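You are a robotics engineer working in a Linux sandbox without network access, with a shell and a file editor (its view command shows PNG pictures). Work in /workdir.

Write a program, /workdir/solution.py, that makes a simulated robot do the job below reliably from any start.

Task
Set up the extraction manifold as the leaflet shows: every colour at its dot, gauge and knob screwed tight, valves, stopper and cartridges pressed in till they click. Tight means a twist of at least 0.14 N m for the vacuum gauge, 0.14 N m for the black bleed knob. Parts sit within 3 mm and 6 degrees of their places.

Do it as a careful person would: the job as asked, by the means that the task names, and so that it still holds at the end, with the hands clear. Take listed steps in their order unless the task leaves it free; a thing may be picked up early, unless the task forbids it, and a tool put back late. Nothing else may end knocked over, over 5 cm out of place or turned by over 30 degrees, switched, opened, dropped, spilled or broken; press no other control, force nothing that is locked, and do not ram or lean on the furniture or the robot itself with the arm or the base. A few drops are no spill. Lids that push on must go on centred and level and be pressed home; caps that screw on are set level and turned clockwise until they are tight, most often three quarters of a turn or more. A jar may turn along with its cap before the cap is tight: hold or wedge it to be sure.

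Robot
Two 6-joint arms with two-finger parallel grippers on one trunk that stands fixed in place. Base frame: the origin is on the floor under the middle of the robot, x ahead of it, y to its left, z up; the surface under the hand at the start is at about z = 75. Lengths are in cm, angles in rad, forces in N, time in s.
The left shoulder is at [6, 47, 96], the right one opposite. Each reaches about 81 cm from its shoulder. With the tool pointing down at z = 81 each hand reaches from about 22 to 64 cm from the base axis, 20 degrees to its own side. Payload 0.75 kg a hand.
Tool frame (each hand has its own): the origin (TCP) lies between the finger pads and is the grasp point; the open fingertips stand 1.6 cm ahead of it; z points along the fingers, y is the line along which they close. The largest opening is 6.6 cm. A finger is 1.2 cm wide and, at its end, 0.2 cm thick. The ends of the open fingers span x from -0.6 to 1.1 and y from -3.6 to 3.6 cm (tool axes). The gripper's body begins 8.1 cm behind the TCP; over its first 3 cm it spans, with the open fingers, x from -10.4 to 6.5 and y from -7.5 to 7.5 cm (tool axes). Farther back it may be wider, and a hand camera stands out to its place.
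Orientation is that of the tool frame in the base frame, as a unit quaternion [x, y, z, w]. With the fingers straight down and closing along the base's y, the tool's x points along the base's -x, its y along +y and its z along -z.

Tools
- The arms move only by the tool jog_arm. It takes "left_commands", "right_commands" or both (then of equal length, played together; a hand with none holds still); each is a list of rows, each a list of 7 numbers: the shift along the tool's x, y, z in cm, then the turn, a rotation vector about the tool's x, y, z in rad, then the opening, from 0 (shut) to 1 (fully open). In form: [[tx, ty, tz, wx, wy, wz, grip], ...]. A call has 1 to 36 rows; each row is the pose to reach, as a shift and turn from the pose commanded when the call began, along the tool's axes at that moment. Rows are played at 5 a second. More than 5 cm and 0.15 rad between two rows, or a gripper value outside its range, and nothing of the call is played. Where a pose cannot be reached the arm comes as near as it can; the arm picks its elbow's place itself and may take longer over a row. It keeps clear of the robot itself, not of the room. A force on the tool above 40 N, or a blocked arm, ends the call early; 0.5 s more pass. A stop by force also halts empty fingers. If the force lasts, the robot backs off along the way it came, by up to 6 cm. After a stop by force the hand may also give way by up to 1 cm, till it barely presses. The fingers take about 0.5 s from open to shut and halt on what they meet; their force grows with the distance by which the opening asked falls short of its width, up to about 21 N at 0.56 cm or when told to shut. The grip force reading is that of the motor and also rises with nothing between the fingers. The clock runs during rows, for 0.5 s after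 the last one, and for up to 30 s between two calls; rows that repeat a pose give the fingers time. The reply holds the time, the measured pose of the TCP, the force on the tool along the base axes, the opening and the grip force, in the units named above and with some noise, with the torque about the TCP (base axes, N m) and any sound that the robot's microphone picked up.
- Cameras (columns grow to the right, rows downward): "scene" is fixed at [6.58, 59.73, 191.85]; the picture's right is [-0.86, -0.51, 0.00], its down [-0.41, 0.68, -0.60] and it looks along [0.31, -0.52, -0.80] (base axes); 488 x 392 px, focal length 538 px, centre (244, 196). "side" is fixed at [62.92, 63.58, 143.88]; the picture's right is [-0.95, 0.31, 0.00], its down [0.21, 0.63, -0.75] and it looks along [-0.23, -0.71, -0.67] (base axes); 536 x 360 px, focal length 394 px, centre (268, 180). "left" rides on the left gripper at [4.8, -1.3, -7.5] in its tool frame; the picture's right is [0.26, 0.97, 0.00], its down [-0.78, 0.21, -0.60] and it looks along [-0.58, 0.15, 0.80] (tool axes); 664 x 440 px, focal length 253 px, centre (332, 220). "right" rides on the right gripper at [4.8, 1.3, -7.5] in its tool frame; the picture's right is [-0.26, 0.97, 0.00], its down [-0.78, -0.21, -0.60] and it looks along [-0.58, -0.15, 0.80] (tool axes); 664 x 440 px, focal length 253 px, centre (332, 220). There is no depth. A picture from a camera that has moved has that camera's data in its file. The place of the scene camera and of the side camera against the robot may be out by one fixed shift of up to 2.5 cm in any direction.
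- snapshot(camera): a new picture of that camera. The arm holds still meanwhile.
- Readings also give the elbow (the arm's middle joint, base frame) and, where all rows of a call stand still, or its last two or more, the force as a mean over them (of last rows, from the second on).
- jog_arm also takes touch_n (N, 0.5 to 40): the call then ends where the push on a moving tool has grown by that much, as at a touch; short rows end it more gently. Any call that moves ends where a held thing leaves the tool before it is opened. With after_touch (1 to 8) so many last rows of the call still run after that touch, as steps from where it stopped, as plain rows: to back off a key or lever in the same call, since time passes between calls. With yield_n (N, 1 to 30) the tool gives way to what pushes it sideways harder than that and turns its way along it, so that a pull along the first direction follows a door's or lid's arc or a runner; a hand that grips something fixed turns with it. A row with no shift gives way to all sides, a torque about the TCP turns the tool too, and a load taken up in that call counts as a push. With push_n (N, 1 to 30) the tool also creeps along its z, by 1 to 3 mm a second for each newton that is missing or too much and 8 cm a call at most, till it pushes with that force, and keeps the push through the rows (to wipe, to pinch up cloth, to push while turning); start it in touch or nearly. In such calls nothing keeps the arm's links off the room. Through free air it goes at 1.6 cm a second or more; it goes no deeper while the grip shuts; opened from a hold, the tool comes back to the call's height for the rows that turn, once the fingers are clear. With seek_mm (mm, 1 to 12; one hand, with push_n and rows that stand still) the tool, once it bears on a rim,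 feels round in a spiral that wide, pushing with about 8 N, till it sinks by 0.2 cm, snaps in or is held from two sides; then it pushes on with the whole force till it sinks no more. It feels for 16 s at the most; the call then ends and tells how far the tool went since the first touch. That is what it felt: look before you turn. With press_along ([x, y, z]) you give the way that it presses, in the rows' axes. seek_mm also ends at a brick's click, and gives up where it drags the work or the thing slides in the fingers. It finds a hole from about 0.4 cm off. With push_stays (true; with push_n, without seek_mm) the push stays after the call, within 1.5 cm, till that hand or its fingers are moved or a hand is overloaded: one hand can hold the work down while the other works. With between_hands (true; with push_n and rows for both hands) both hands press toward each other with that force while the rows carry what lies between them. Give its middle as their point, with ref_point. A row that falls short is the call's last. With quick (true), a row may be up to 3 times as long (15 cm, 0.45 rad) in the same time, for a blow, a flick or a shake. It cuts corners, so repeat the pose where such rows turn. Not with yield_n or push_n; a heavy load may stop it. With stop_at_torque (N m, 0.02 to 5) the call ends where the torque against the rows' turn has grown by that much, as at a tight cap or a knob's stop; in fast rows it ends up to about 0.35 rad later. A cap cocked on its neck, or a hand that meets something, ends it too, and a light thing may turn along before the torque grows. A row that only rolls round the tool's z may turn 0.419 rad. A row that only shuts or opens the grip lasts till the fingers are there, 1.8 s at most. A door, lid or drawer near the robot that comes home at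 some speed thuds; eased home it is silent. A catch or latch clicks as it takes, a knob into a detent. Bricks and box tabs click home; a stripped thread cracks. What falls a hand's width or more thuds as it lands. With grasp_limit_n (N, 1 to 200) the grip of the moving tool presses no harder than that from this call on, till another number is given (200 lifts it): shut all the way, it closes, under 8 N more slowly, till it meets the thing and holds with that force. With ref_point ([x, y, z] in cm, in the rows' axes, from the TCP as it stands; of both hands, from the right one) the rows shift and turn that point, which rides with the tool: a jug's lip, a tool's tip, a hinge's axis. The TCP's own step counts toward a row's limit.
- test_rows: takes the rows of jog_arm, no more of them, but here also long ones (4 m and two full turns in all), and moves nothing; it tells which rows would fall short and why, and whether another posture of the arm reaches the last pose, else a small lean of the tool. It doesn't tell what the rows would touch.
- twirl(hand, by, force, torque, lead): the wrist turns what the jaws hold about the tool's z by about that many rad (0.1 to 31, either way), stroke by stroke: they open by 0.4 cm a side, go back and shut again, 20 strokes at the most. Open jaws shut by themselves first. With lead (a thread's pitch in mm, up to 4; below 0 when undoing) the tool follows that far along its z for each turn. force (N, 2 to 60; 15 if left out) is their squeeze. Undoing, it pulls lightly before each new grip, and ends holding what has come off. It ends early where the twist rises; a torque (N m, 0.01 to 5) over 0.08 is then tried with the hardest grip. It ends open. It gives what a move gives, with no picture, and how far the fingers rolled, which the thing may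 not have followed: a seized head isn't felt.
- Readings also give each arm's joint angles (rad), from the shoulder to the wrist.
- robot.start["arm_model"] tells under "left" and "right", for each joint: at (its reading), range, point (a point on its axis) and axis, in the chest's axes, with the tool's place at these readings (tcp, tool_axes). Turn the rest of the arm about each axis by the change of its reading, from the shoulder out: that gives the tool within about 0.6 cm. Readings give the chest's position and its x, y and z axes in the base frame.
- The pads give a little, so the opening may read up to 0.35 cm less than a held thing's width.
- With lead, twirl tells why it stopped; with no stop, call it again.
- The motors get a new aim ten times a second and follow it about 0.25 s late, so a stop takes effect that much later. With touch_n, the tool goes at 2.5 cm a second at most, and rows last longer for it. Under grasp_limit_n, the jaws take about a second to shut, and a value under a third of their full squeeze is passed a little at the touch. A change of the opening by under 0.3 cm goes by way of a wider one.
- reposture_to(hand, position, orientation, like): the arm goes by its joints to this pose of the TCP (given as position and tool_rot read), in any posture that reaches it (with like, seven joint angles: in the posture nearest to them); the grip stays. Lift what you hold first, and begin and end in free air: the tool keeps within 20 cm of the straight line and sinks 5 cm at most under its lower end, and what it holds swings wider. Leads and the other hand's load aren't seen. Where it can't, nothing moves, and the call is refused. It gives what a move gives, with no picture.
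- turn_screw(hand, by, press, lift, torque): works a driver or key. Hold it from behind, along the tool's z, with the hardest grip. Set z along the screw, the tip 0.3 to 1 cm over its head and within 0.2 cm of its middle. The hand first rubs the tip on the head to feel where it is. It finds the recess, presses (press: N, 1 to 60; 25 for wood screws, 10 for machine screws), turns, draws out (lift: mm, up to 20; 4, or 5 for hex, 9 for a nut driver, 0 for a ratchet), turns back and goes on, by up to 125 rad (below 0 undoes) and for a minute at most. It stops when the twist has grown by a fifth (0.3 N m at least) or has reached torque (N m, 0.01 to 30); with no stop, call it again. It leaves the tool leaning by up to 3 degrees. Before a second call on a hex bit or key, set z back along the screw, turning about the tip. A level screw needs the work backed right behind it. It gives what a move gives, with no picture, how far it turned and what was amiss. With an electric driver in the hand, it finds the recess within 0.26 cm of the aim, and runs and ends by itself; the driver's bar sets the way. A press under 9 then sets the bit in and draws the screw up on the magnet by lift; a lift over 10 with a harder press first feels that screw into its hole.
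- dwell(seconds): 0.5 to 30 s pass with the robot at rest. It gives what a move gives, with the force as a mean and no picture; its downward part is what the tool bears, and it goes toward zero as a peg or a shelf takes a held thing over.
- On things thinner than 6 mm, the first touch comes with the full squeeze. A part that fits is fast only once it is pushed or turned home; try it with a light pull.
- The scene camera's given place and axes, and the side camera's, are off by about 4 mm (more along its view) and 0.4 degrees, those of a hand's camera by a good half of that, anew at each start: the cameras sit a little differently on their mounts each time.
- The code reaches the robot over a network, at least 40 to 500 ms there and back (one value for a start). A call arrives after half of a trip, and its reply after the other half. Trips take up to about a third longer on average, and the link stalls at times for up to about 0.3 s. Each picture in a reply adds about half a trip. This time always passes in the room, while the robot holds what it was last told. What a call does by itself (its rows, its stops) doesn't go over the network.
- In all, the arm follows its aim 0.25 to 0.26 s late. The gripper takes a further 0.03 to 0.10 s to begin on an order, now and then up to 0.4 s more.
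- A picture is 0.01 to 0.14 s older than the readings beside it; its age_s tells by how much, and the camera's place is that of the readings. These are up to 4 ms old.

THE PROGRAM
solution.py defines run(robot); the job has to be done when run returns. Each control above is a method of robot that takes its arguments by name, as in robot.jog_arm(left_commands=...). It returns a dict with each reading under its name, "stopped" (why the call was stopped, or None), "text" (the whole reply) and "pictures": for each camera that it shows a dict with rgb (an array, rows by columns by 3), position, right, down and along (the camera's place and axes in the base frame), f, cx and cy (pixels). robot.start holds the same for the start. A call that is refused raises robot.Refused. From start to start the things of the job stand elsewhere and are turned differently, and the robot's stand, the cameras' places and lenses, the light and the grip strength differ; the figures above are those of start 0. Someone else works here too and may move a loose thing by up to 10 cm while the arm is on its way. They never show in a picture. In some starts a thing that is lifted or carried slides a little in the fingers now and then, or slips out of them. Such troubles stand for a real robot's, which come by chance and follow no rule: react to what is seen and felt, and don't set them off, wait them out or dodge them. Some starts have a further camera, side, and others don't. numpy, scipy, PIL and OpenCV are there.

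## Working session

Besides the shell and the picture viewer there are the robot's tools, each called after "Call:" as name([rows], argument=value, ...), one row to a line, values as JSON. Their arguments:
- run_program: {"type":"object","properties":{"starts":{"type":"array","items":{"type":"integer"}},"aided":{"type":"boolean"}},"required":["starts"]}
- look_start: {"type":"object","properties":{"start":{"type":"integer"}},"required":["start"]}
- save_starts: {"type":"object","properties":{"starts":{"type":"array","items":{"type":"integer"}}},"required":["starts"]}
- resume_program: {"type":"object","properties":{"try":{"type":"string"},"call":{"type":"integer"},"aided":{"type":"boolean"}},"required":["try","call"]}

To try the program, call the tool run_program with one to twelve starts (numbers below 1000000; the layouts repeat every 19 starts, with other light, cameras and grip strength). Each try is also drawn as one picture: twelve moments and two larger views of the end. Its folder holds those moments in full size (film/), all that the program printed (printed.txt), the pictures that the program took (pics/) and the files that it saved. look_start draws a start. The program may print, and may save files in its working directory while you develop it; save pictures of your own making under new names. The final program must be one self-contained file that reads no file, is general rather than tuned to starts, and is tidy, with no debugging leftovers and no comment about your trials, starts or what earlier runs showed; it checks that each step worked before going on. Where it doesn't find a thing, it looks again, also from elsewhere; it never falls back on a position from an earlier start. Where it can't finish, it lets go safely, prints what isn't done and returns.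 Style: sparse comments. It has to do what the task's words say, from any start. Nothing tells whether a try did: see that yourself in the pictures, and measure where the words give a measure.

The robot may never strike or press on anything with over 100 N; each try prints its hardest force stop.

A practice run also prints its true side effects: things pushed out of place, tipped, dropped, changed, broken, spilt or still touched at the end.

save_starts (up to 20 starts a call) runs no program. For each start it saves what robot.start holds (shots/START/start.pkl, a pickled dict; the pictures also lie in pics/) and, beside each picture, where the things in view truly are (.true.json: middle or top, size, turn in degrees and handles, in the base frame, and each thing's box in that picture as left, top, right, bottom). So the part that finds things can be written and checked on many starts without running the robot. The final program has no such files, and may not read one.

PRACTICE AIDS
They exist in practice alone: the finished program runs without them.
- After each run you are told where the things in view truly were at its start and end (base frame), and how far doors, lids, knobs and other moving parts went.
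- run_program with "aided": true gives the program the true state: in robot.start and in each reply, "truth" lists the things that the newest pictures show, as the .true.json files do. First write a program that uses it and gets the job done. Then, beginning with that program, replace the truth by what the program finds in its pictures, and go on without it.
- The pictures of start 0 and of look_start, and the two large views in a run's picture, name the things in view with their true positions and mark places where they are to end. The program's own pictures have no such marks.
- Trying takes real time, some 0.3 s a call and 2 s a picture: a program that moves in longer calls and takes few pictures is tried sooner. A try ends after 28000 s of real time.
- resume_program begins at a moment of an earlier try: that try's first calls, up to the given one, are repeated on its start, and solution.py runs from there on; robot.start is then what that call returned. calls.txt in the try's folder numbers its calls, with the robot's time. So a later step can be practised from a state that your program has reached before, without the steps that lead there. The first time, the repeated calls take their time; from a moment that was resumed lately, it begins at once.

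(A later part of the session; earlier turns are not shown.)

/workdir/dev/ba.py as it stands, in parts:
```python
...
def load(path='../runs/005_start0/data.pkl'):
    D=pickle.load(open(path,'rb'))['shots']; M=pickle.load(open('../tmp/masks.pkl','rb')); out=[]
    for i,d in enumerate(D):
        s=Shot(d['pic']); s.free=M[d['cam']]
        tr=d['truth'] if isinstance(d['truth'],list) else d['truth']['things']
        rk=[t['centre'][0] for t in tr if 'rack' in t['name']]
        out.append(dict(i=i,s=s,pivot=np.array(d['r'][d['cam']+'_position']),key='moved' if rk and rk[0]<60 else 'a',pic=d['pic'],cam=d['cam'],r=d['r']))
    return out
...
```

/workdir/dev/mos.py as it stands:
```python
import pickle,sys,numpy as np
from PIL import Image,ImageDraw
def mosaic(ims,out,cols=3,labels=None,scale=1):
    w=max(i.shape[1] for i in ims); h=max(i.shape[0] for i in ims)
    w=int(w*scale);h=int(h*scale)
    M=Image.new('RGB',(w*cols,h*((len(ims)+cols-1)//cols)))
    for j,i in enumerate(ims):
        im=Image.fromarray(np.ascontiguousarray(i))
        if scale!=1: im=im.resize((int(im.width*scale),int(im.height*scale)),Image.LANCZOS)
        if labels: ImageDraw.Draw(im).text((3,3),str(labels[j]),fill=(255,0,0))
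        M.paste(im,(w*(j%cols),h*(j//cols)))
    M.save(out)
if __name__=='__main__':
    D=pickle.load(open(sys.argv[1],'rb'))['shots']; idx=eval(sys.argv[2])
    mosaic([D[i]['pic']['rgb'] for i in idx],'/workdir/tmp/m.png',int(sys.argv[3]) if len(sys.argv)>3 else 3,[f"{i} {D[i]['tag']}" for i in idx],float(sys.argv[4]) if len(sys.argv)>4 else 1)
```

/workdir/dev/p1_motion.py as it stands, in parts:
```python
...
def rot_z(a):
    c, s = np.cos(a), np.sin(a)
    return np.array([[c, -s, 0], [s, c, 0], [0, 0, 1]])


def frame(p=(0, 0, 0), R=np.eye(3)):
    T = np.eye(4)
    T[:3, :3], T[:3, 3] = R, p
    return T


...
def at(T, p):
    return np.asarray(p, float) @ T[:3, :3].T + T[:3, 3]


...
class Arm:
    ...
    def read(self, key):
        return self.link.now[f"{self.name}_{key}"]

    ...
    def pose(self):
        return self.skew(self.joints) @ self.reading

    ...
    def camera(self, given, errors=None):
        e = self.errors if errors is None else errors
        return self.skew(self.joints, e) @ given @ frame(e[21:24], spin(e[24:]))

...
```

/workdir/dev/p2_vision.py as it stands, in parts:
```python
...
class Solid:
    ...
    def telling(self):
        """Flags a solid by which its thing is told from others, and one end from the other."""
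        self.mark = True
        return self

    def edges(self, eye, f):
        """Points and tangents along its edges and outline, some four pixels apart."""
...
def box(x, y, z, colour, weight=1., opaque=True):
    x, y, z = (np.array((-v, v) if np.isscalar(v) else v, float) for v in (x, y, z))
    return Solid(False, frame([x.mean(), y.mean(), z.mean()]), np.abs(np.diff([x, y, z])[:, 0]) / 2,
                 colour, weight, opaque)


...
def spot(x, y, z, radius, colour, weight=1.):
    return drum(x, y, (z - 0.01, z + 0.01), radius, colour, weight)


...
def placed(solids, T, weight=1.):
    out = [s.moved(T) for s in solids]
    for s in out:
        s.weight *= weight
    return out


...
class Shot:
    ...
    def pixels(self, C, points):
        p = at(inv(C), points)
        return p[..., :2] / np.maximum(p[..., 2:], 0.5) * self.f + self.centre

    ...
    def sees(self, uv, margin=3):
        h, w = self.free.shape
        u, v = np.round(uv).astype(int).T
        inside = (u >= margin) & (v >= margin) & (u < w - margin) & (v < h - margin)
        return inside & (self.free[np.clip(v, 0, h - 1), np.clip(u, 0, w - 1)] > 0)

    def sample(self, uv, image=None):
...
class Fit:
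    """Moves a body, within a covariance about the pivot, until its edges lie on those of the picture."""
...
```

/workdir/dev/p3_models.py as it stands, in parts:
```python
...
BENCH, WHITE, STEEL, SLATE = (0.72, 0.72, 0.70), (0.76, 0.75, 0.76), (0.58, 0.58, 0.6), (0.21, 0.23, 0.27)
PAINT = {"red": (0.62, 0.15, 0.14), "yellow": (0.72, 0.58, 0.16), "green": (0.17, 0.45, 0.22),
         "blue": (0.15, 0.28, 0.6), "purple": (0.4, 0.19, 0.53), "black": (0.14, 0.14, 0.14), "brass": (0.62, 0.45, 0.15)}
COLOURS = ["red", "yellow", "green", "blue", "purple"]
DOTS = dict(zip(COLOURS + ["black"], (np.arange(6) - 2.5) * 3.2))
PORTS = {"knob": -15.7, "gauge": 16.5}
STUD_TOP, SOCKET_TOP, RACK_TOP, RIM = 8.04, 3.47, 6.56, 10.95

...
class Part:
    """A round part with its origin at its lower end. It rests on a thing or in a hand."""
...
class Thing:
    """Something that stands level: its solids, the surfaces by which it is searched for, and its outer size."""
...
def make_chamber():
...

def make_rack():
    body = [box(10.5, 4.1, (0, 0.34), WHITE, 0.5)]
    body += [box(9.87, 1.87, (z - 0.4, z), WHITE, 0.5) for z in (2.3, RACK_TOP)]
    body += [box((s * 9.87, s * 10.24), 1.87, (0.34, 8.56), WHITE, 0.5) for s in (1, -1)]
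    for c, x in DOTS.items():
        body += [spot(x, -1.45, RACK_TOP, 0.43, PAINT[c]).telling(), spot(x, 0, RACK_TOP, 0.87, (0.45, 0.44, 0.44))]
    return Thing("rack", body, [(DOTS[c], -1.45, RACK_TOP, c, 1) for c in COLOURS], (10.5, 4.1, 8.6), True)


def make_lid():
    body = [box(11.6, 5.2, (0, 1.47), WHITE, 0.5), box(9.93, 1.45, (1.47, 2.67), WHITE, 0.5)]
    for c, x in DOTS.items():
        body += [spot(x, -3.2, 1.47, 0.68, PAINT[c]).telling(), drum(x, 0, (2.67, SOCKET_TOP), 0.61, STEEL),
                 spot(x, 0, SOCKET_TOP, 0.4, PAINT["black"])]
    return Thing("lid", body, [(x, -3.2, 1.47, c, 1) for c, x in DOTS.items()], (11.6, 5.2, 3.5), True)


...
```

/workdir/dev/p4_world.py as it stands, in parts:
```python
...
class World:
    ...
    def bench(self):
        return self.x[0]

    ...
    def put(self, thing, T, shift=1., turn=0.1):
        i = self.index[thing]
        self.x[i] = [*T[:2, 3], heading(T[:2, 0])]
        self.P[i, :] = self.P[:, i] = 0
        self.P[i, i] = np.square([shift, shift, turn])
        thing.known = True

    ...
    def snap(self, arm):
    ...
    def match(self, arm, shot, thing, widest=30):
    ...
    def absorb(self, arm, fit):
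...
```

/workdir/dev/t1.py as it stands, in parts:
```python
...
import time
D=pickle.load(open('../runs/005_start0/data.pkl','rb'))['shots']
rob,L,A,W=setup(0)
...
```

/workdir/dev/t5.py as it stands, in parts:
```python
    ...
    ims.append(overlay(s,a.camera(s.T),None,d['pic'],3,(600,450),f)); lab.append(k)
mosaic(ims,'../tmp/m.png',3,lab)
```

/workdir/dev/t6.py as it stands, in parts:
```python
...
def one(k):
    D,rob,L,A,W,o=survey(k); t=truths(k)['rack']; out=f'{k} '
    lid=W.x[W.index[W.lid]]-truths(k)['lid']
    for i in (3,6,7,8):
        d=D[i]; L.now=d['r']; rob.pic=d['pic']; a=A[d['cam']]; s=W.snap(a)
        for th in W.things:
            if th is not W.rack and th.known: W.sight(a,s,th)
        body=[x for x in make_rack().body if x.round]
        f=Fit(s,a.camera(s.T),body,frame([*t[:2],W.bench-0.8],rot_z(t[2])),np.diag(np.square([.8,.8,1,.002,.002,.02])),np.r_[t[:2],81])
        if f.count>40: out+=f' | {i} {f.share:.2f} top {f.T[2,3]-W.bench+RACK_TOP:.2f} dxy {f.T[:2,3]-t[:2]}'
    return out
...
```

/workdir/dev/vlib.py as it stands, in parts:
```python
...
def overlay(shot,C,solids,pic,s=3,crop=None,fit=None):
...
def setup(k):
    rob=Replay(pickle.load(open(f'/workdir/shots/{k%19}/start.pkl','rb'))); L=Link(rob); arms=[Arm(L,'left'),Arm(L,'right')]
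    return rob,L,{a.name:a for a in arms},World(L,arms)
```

```bash
cd /workdir/dev; cat > t7.py <<'EOF'
from vlib import *
D=pickle.load(open('../runs/005_start0/data.pkl','rb'))['shots']
rob,L,A,W=setup(0); ims=[]
for th,p in ((W.lid,[65,11.6,-90.5]),(W.chamber,[37.4,-6.35,60]),(W.valves,[57.5,-33,0]),(W.cartridges,[57.5,-40.5,0]),(W.tubes,[57,28.5,0])):
    W.put(th,frame([*p[:2],0],rot_z(np.radians(p[2]))),0.05,0.005)
for rep in range(2):
  for i,d in enumerate(D):
    if i in (12,31): continue
    L.now=d['r']; rob.pic=d['pic']; a=A[d['cam']]; s=W.snap(a)
    for th in W.things:
        if th.known and th is not W.rack:
            f=W.match(a,s,th)
            if f.share>0.7 and f.count>40: W.absorb(a,f)
    tr=d['truth'] if isinstance(d['truth'],list) else d['truth']['things']
    rk=[t for t in tr if 'rack' in t['name']]
    if rep and rk:
        t=rk[0]['centre']; body=[x for x in make_rack().body if x.round]
        f=Fit(s,a.camera(s.T),body,frame([*t[:2],W.bench-0.5],rot_z(np.radians(87))),np.diag(np.square([.3,.3,1,.002,.002,.02])),np.r_[t[:2],81])
        if f.count>40:
            print(i,f'{f.share:.2f} top {f.T[2,3]-W.bench+RACK_TOP:.2f} dxy {f.T[:2,3]-t[:2]}',W.bench.round(2))
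            if i in (30,32,33,29,27): ims.append(overlay(s,a.camera(s.T),None,d['pic'],2,(900,600),f))
mosaic(ims[:4],'../tmp/m.png',2)
EOF
python3 t7.py
```

```text
2 0.72 top 5.35 dxy [ 0.09 -0.  ] 74.98
14 0.96 top 5.38 dxy [0.06 0.04] 74.99
18 0.97 top 5.38 dxy [0.02 0.09] 74.97
19 0.95 top 5.37 dxy [0.04 0.01] 74.96
21 0.98 top 5.36 dxy [0.08 0.03] 74.94
23 0.63 top 5.36 dxy [ 0.03 -0.  ] 74.94
29 0.83 top 5.38 dxy [ 0.02 -0.02] 74.93
30 1.00 top 5.37 dxy [0.03 0.02] 74.93
32 0.89 top 5.38 dxy [-0.03  0.04] 74.93
33 0.76 top 5.33 dxy [-0.01  0.05] 74.93
34 1.00 top 5.37 dxy [0.   0.04] 74.93
36 0.84 top 5.32 dxy [0.03 0.03] 74.93
39 0.99 top 5.34 dxy [0.06 0.03] 74.93
```

View /workdir/tmp/m.png

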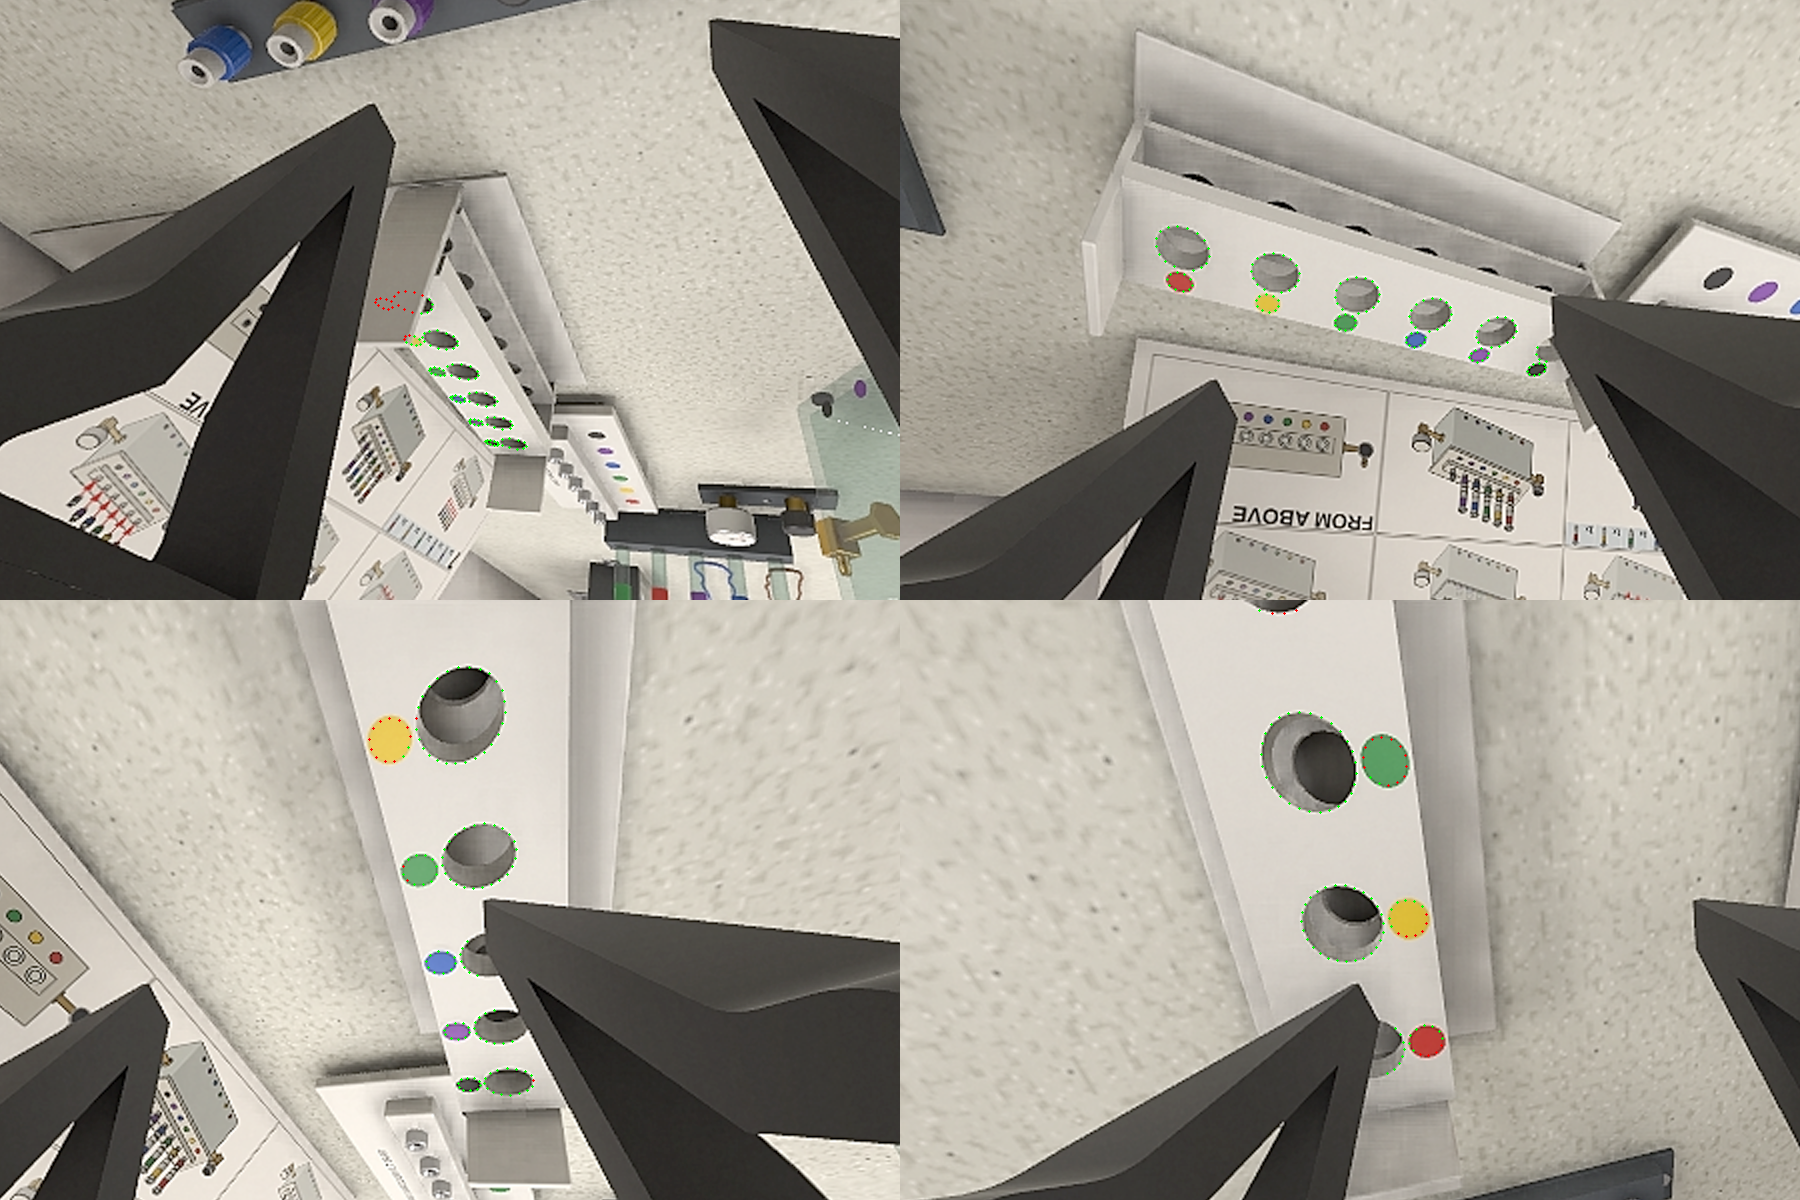

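```bash
cd /workdir/dev; cat > t7.py <<'EOF'
from vlib import *
D=pickle.load(open('../runs/005_start0/data.pkl','rb'))['shots']
rob,L,A,W=setup(0); ims=[]
for th,p in ((W.lid,[65,11.6,-90.5]),(W.chamber,[37.4,-6.35,60]),(W.valves,[57.5,-33,0]),(W.cartridges,[57.5,-40.5,0]),(W.tubes,[57,28.5,0])):
    W.put(th,frame([*p[:2],0],rot_z(np.radians(p[2]))),0.05,0.005)
out={}
for rep in range(2):
  for i,d in enumerate(D):
    L.now=d['r']; rob.pic=d['pic']; a=A[d['cam']]; s=W.snap(a)
    for th in W.things:
        if th.known and th is not W.rack:
            f=W.match(a,s,th)
            if f.share>0.7 and f.count>40: W.absorb(a,f)
    tr=d['truth'] if isinstance(d['truth'],list) else d['truth']['things']
    rk=[t for t in tr if 'rack' in t['name']]
    R=None
    if rk:
        t=rk[0]['centre']; body=[x for x in make_rack().body if x.round]
        f=Fit(s,a.camera(s.T),body,frame([*t[:2],W.bench],rot_z(np.radians(87))),np.diag(np.square([.1,.1,.05,.002,.002,.01])),np.r_[t[:2],81]); R=f.T
    out[i]=(s,a.camera(s.T),d['pic'],R,{th.name:W.pose(th) for th in W.things})
pickle.dump(out,open('../tmp/cal5.pkl','wb'))
EOF
sed -i 's/RACK_TOP, RIM = 8.04, 3.47, 6.56, 10.95/RACK_TOP, RIM = 8.04, 3.47, 5.4, 10.95/' p3_models.py; python3 t7.py
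cat >> vlib.py <<'EOF'
def wire(shot,C,solids,pic,centre,s=3,size=(900,600),gamma=0.9):
    im=cv2.resize(pic['rgb'],None,fx=s,fy=s,interpolation=cv2.INTER_CUBIC); im=(255*(im/255.)**gamma).astype(np.uint8)
    for x in solids:
        p,_=x.edges(C[:3,3],shot.f*0.8)
        for u in (shot.pixels(C,p[(p-C[:3,3])@C[:3,2]>1])+0.5)*s-0.5:
            if abs(u).max()<1e4: cv2.circle(im,(int(round(u[0])),int(round(u[1]))),1,(255,0,0),-1)
    c=(shot.pixels(C,np.array(centre))*s).astype(int)
    x=int(np.clip(c[0]-size[0]//2,0,im.shape[1]-size[0]));y=int(np.clip(c[1]-size[1]//2,0,im.shape[0]-size[1]))
    return im[y:y+size[1],x:x+size[0]]
EOF
cat > t8.py <<'EOF'
from vlib import *
O=pickle.load(open('../tmp/cal5.pkl','rb'))
body = [box(10.5, 4.1, (0, 0.2), WHITE, 0.5)]
body += [box(9.9, 2.0, z, WHITE, 0.5) for z in ((2.,2.4),(4.8,5.4))]
body += [box((s * 9.9, s * 10.3), 2.0, (0.2, 8.6), WHITE, 0.5) for s in (1, -1)]
ims=[]
for i in (30,29,32,21):
    s,C,pic,R,_=O[i]; ims.append(wire(s,C,placed(body,R),pic,at(R,[-2,0,4]),3))
mosaic(ims,'../tmp/m.png',2)
EOF
python3 t8.py
```

```text
(no output)
```

View /workdir/tmp/m.png

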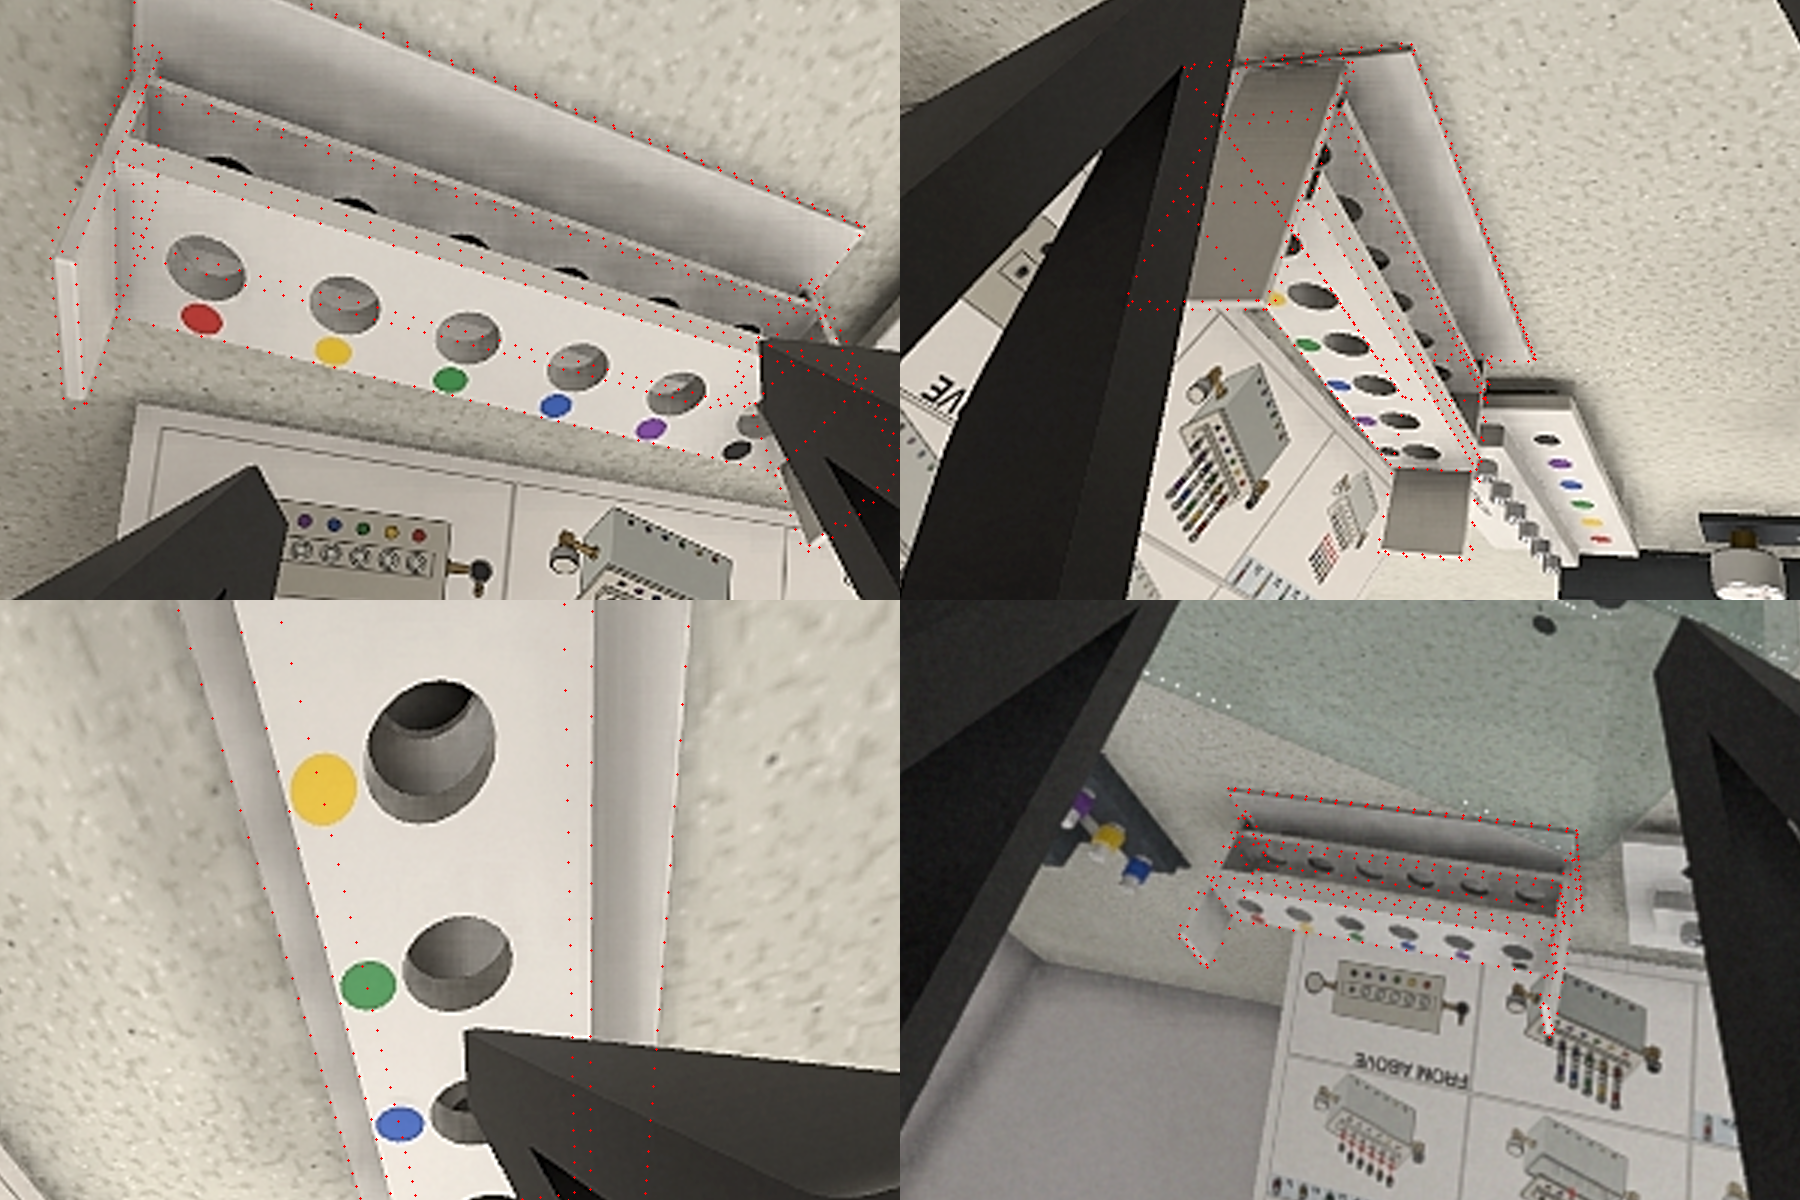

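```bash
cd /workdir/dev; python3 - <<'EOF'
s=open('p3_models.py').read()
a=s.index('def make_rack'); b=s.index('def make_lid')
s=s[:a]+'''def make_rack():
    body = [box(10.5, 4.1, (0, 0.2), WHITE, 0.3)]
    body += [box(9.9, 1.95, z, WHITE, 0.3) for z in ((1.7, 2.1), (4.8, RACK_TOP))]
    body += [box((s * 9.9, s * 10.3), 1.95, (0.2, 8.6), WHITE, 0.3) for s in (1, -1)]
    for c, x in DOTS.items():
        body += [spot(x, -1.45, RACK_TOP, 0.45, PAINT[c]).telling(), spot(x, 0, RACK_TOP, 0.88, (0.45, 0.44, 0.44))]
    return Thing("rack", body, [(DOTS[c], -1.45, RACK_TOP, c, 1) for c in COLOURS], (10.5, 4.1, 8.6), True)


'''+s[b:]
open('p3_models.py','w').write(s)
EOF
cat > t8.py <<'EOF'
from vlib import *
O=pickle.load(open('../tmp/cal5.pkl','rb')); ims=[];lab=[]
def best(tgt,n,mintilt=0.):
    c=[]
    for i,(s,C,pic,R,P) in O.items():
        to=np.array(tgt)-C[:3,3]
        if s.sees(s.pixels(C,np.array([tgt])),20)[0] and to@C[:3,2]>3 and np.hypot(*to[:2])/-to[2]>mintilt: c.append((to@C[:3,2],i))
    return [i for _,i in sorted(c)[:n]]
P=O[41][4]
ch=make_chamber().body; st=placed(Part('knob').body,frame([47.15,20.03,75.5]))+placed(Part('gauge').body,frame([53.02,20.51,75.5]))
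for sol,tgt,n,mt in ((placed(ch,P['chamber']),at(P['chamber'],[16,0,7]),2,0.5),(placed(ch,P['chamber']),at(P['chamber'],[-16,0,7]),2,0.3),(st,[50,20.3,77],2,0.8),(placed(make_lid().body,P['lid']),at(P['lid'],[-7,0,2]),2,0.6)):
    for i in best(tgt,n,mt):
        s,C,pic,R,_=O[i]; ims.append(wire(s,C,sol,pic,tgt,4,(450,380),0.7)); lab.append(i)
mosaic(ims,'../tmp/m.png',4,lab)
# platform edge: rays along the boundary of the dark region
for i in (18,34,38,35,37,40,41,19,20):
    s,C,pic,R,_=O[i]
    for z in (75,):
        xs=np.arange(8,30,0.1); o=[]
        for y in (-30,-20,-10,0,10,20):
            p=np.c_[xs,xs*0+y,xs*0+z]; uv=s.pixels(C,p); ok=s.sees(uv)&((p-C[:3,3])@C[:3,2]>3); d=(s.sample(uv).max(1)<0.3)
            k=np.flatnonzero(ok[:-1]&ok[1:]&d[:-1]&~d[1:])
            if len(k): o.append((y,xs[k[0]].round(1)))
        if o: print(i,C[:3,3],o)
EOF
python3 t8.py
```

```text
18 [ 31.17   5.15 101.19] [(-30, np.float64(17.6)), (-20, np.float64(17.7))]
34 [ 26.4  -21.91  96.15] [(-10, np.float64(17.3)), (0, np.float64(16.8))]
38 [ 31.8  -12.32 104.16] [(10, np.float64(17.0)), (20, np.float64(16.6))]
35 [ 31.24 -23.56  95.95] [(-20, np.float64(17.2)), (-10, np.float64(16.3)), (0, np.float64(16.3)), (10, np.float64(16.3)), (20, np.float64(16.2))]
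37 [ 29.16 -14.54  96.79] [(-30, np.float64(17.1)), (-20, np.float64(16.6))]
40 [ 40.03 -14.22 101.73] [(0, np.float64(16.6)), (10, np.float64(15.9)), (20, np.float64(15.9))]
41 [ 39.37  -6.67 101.51] [(-30, np.float64(17.4)), (-20, np.float64(17.2)), (-10, np.float64(17.1)), (10, np.float64(15.9)), (20, np.float64(16.0))]
19 [ 38.26   6.77 103.16] [(-30, np.float64(16.2)), (0, np.float64(16.1))]
20 [ 41.28   2.8  100.31] [(-20, np.float64(17.6)), (-10, np.float64(17.2)), (0, np.float64(17.0))]
```

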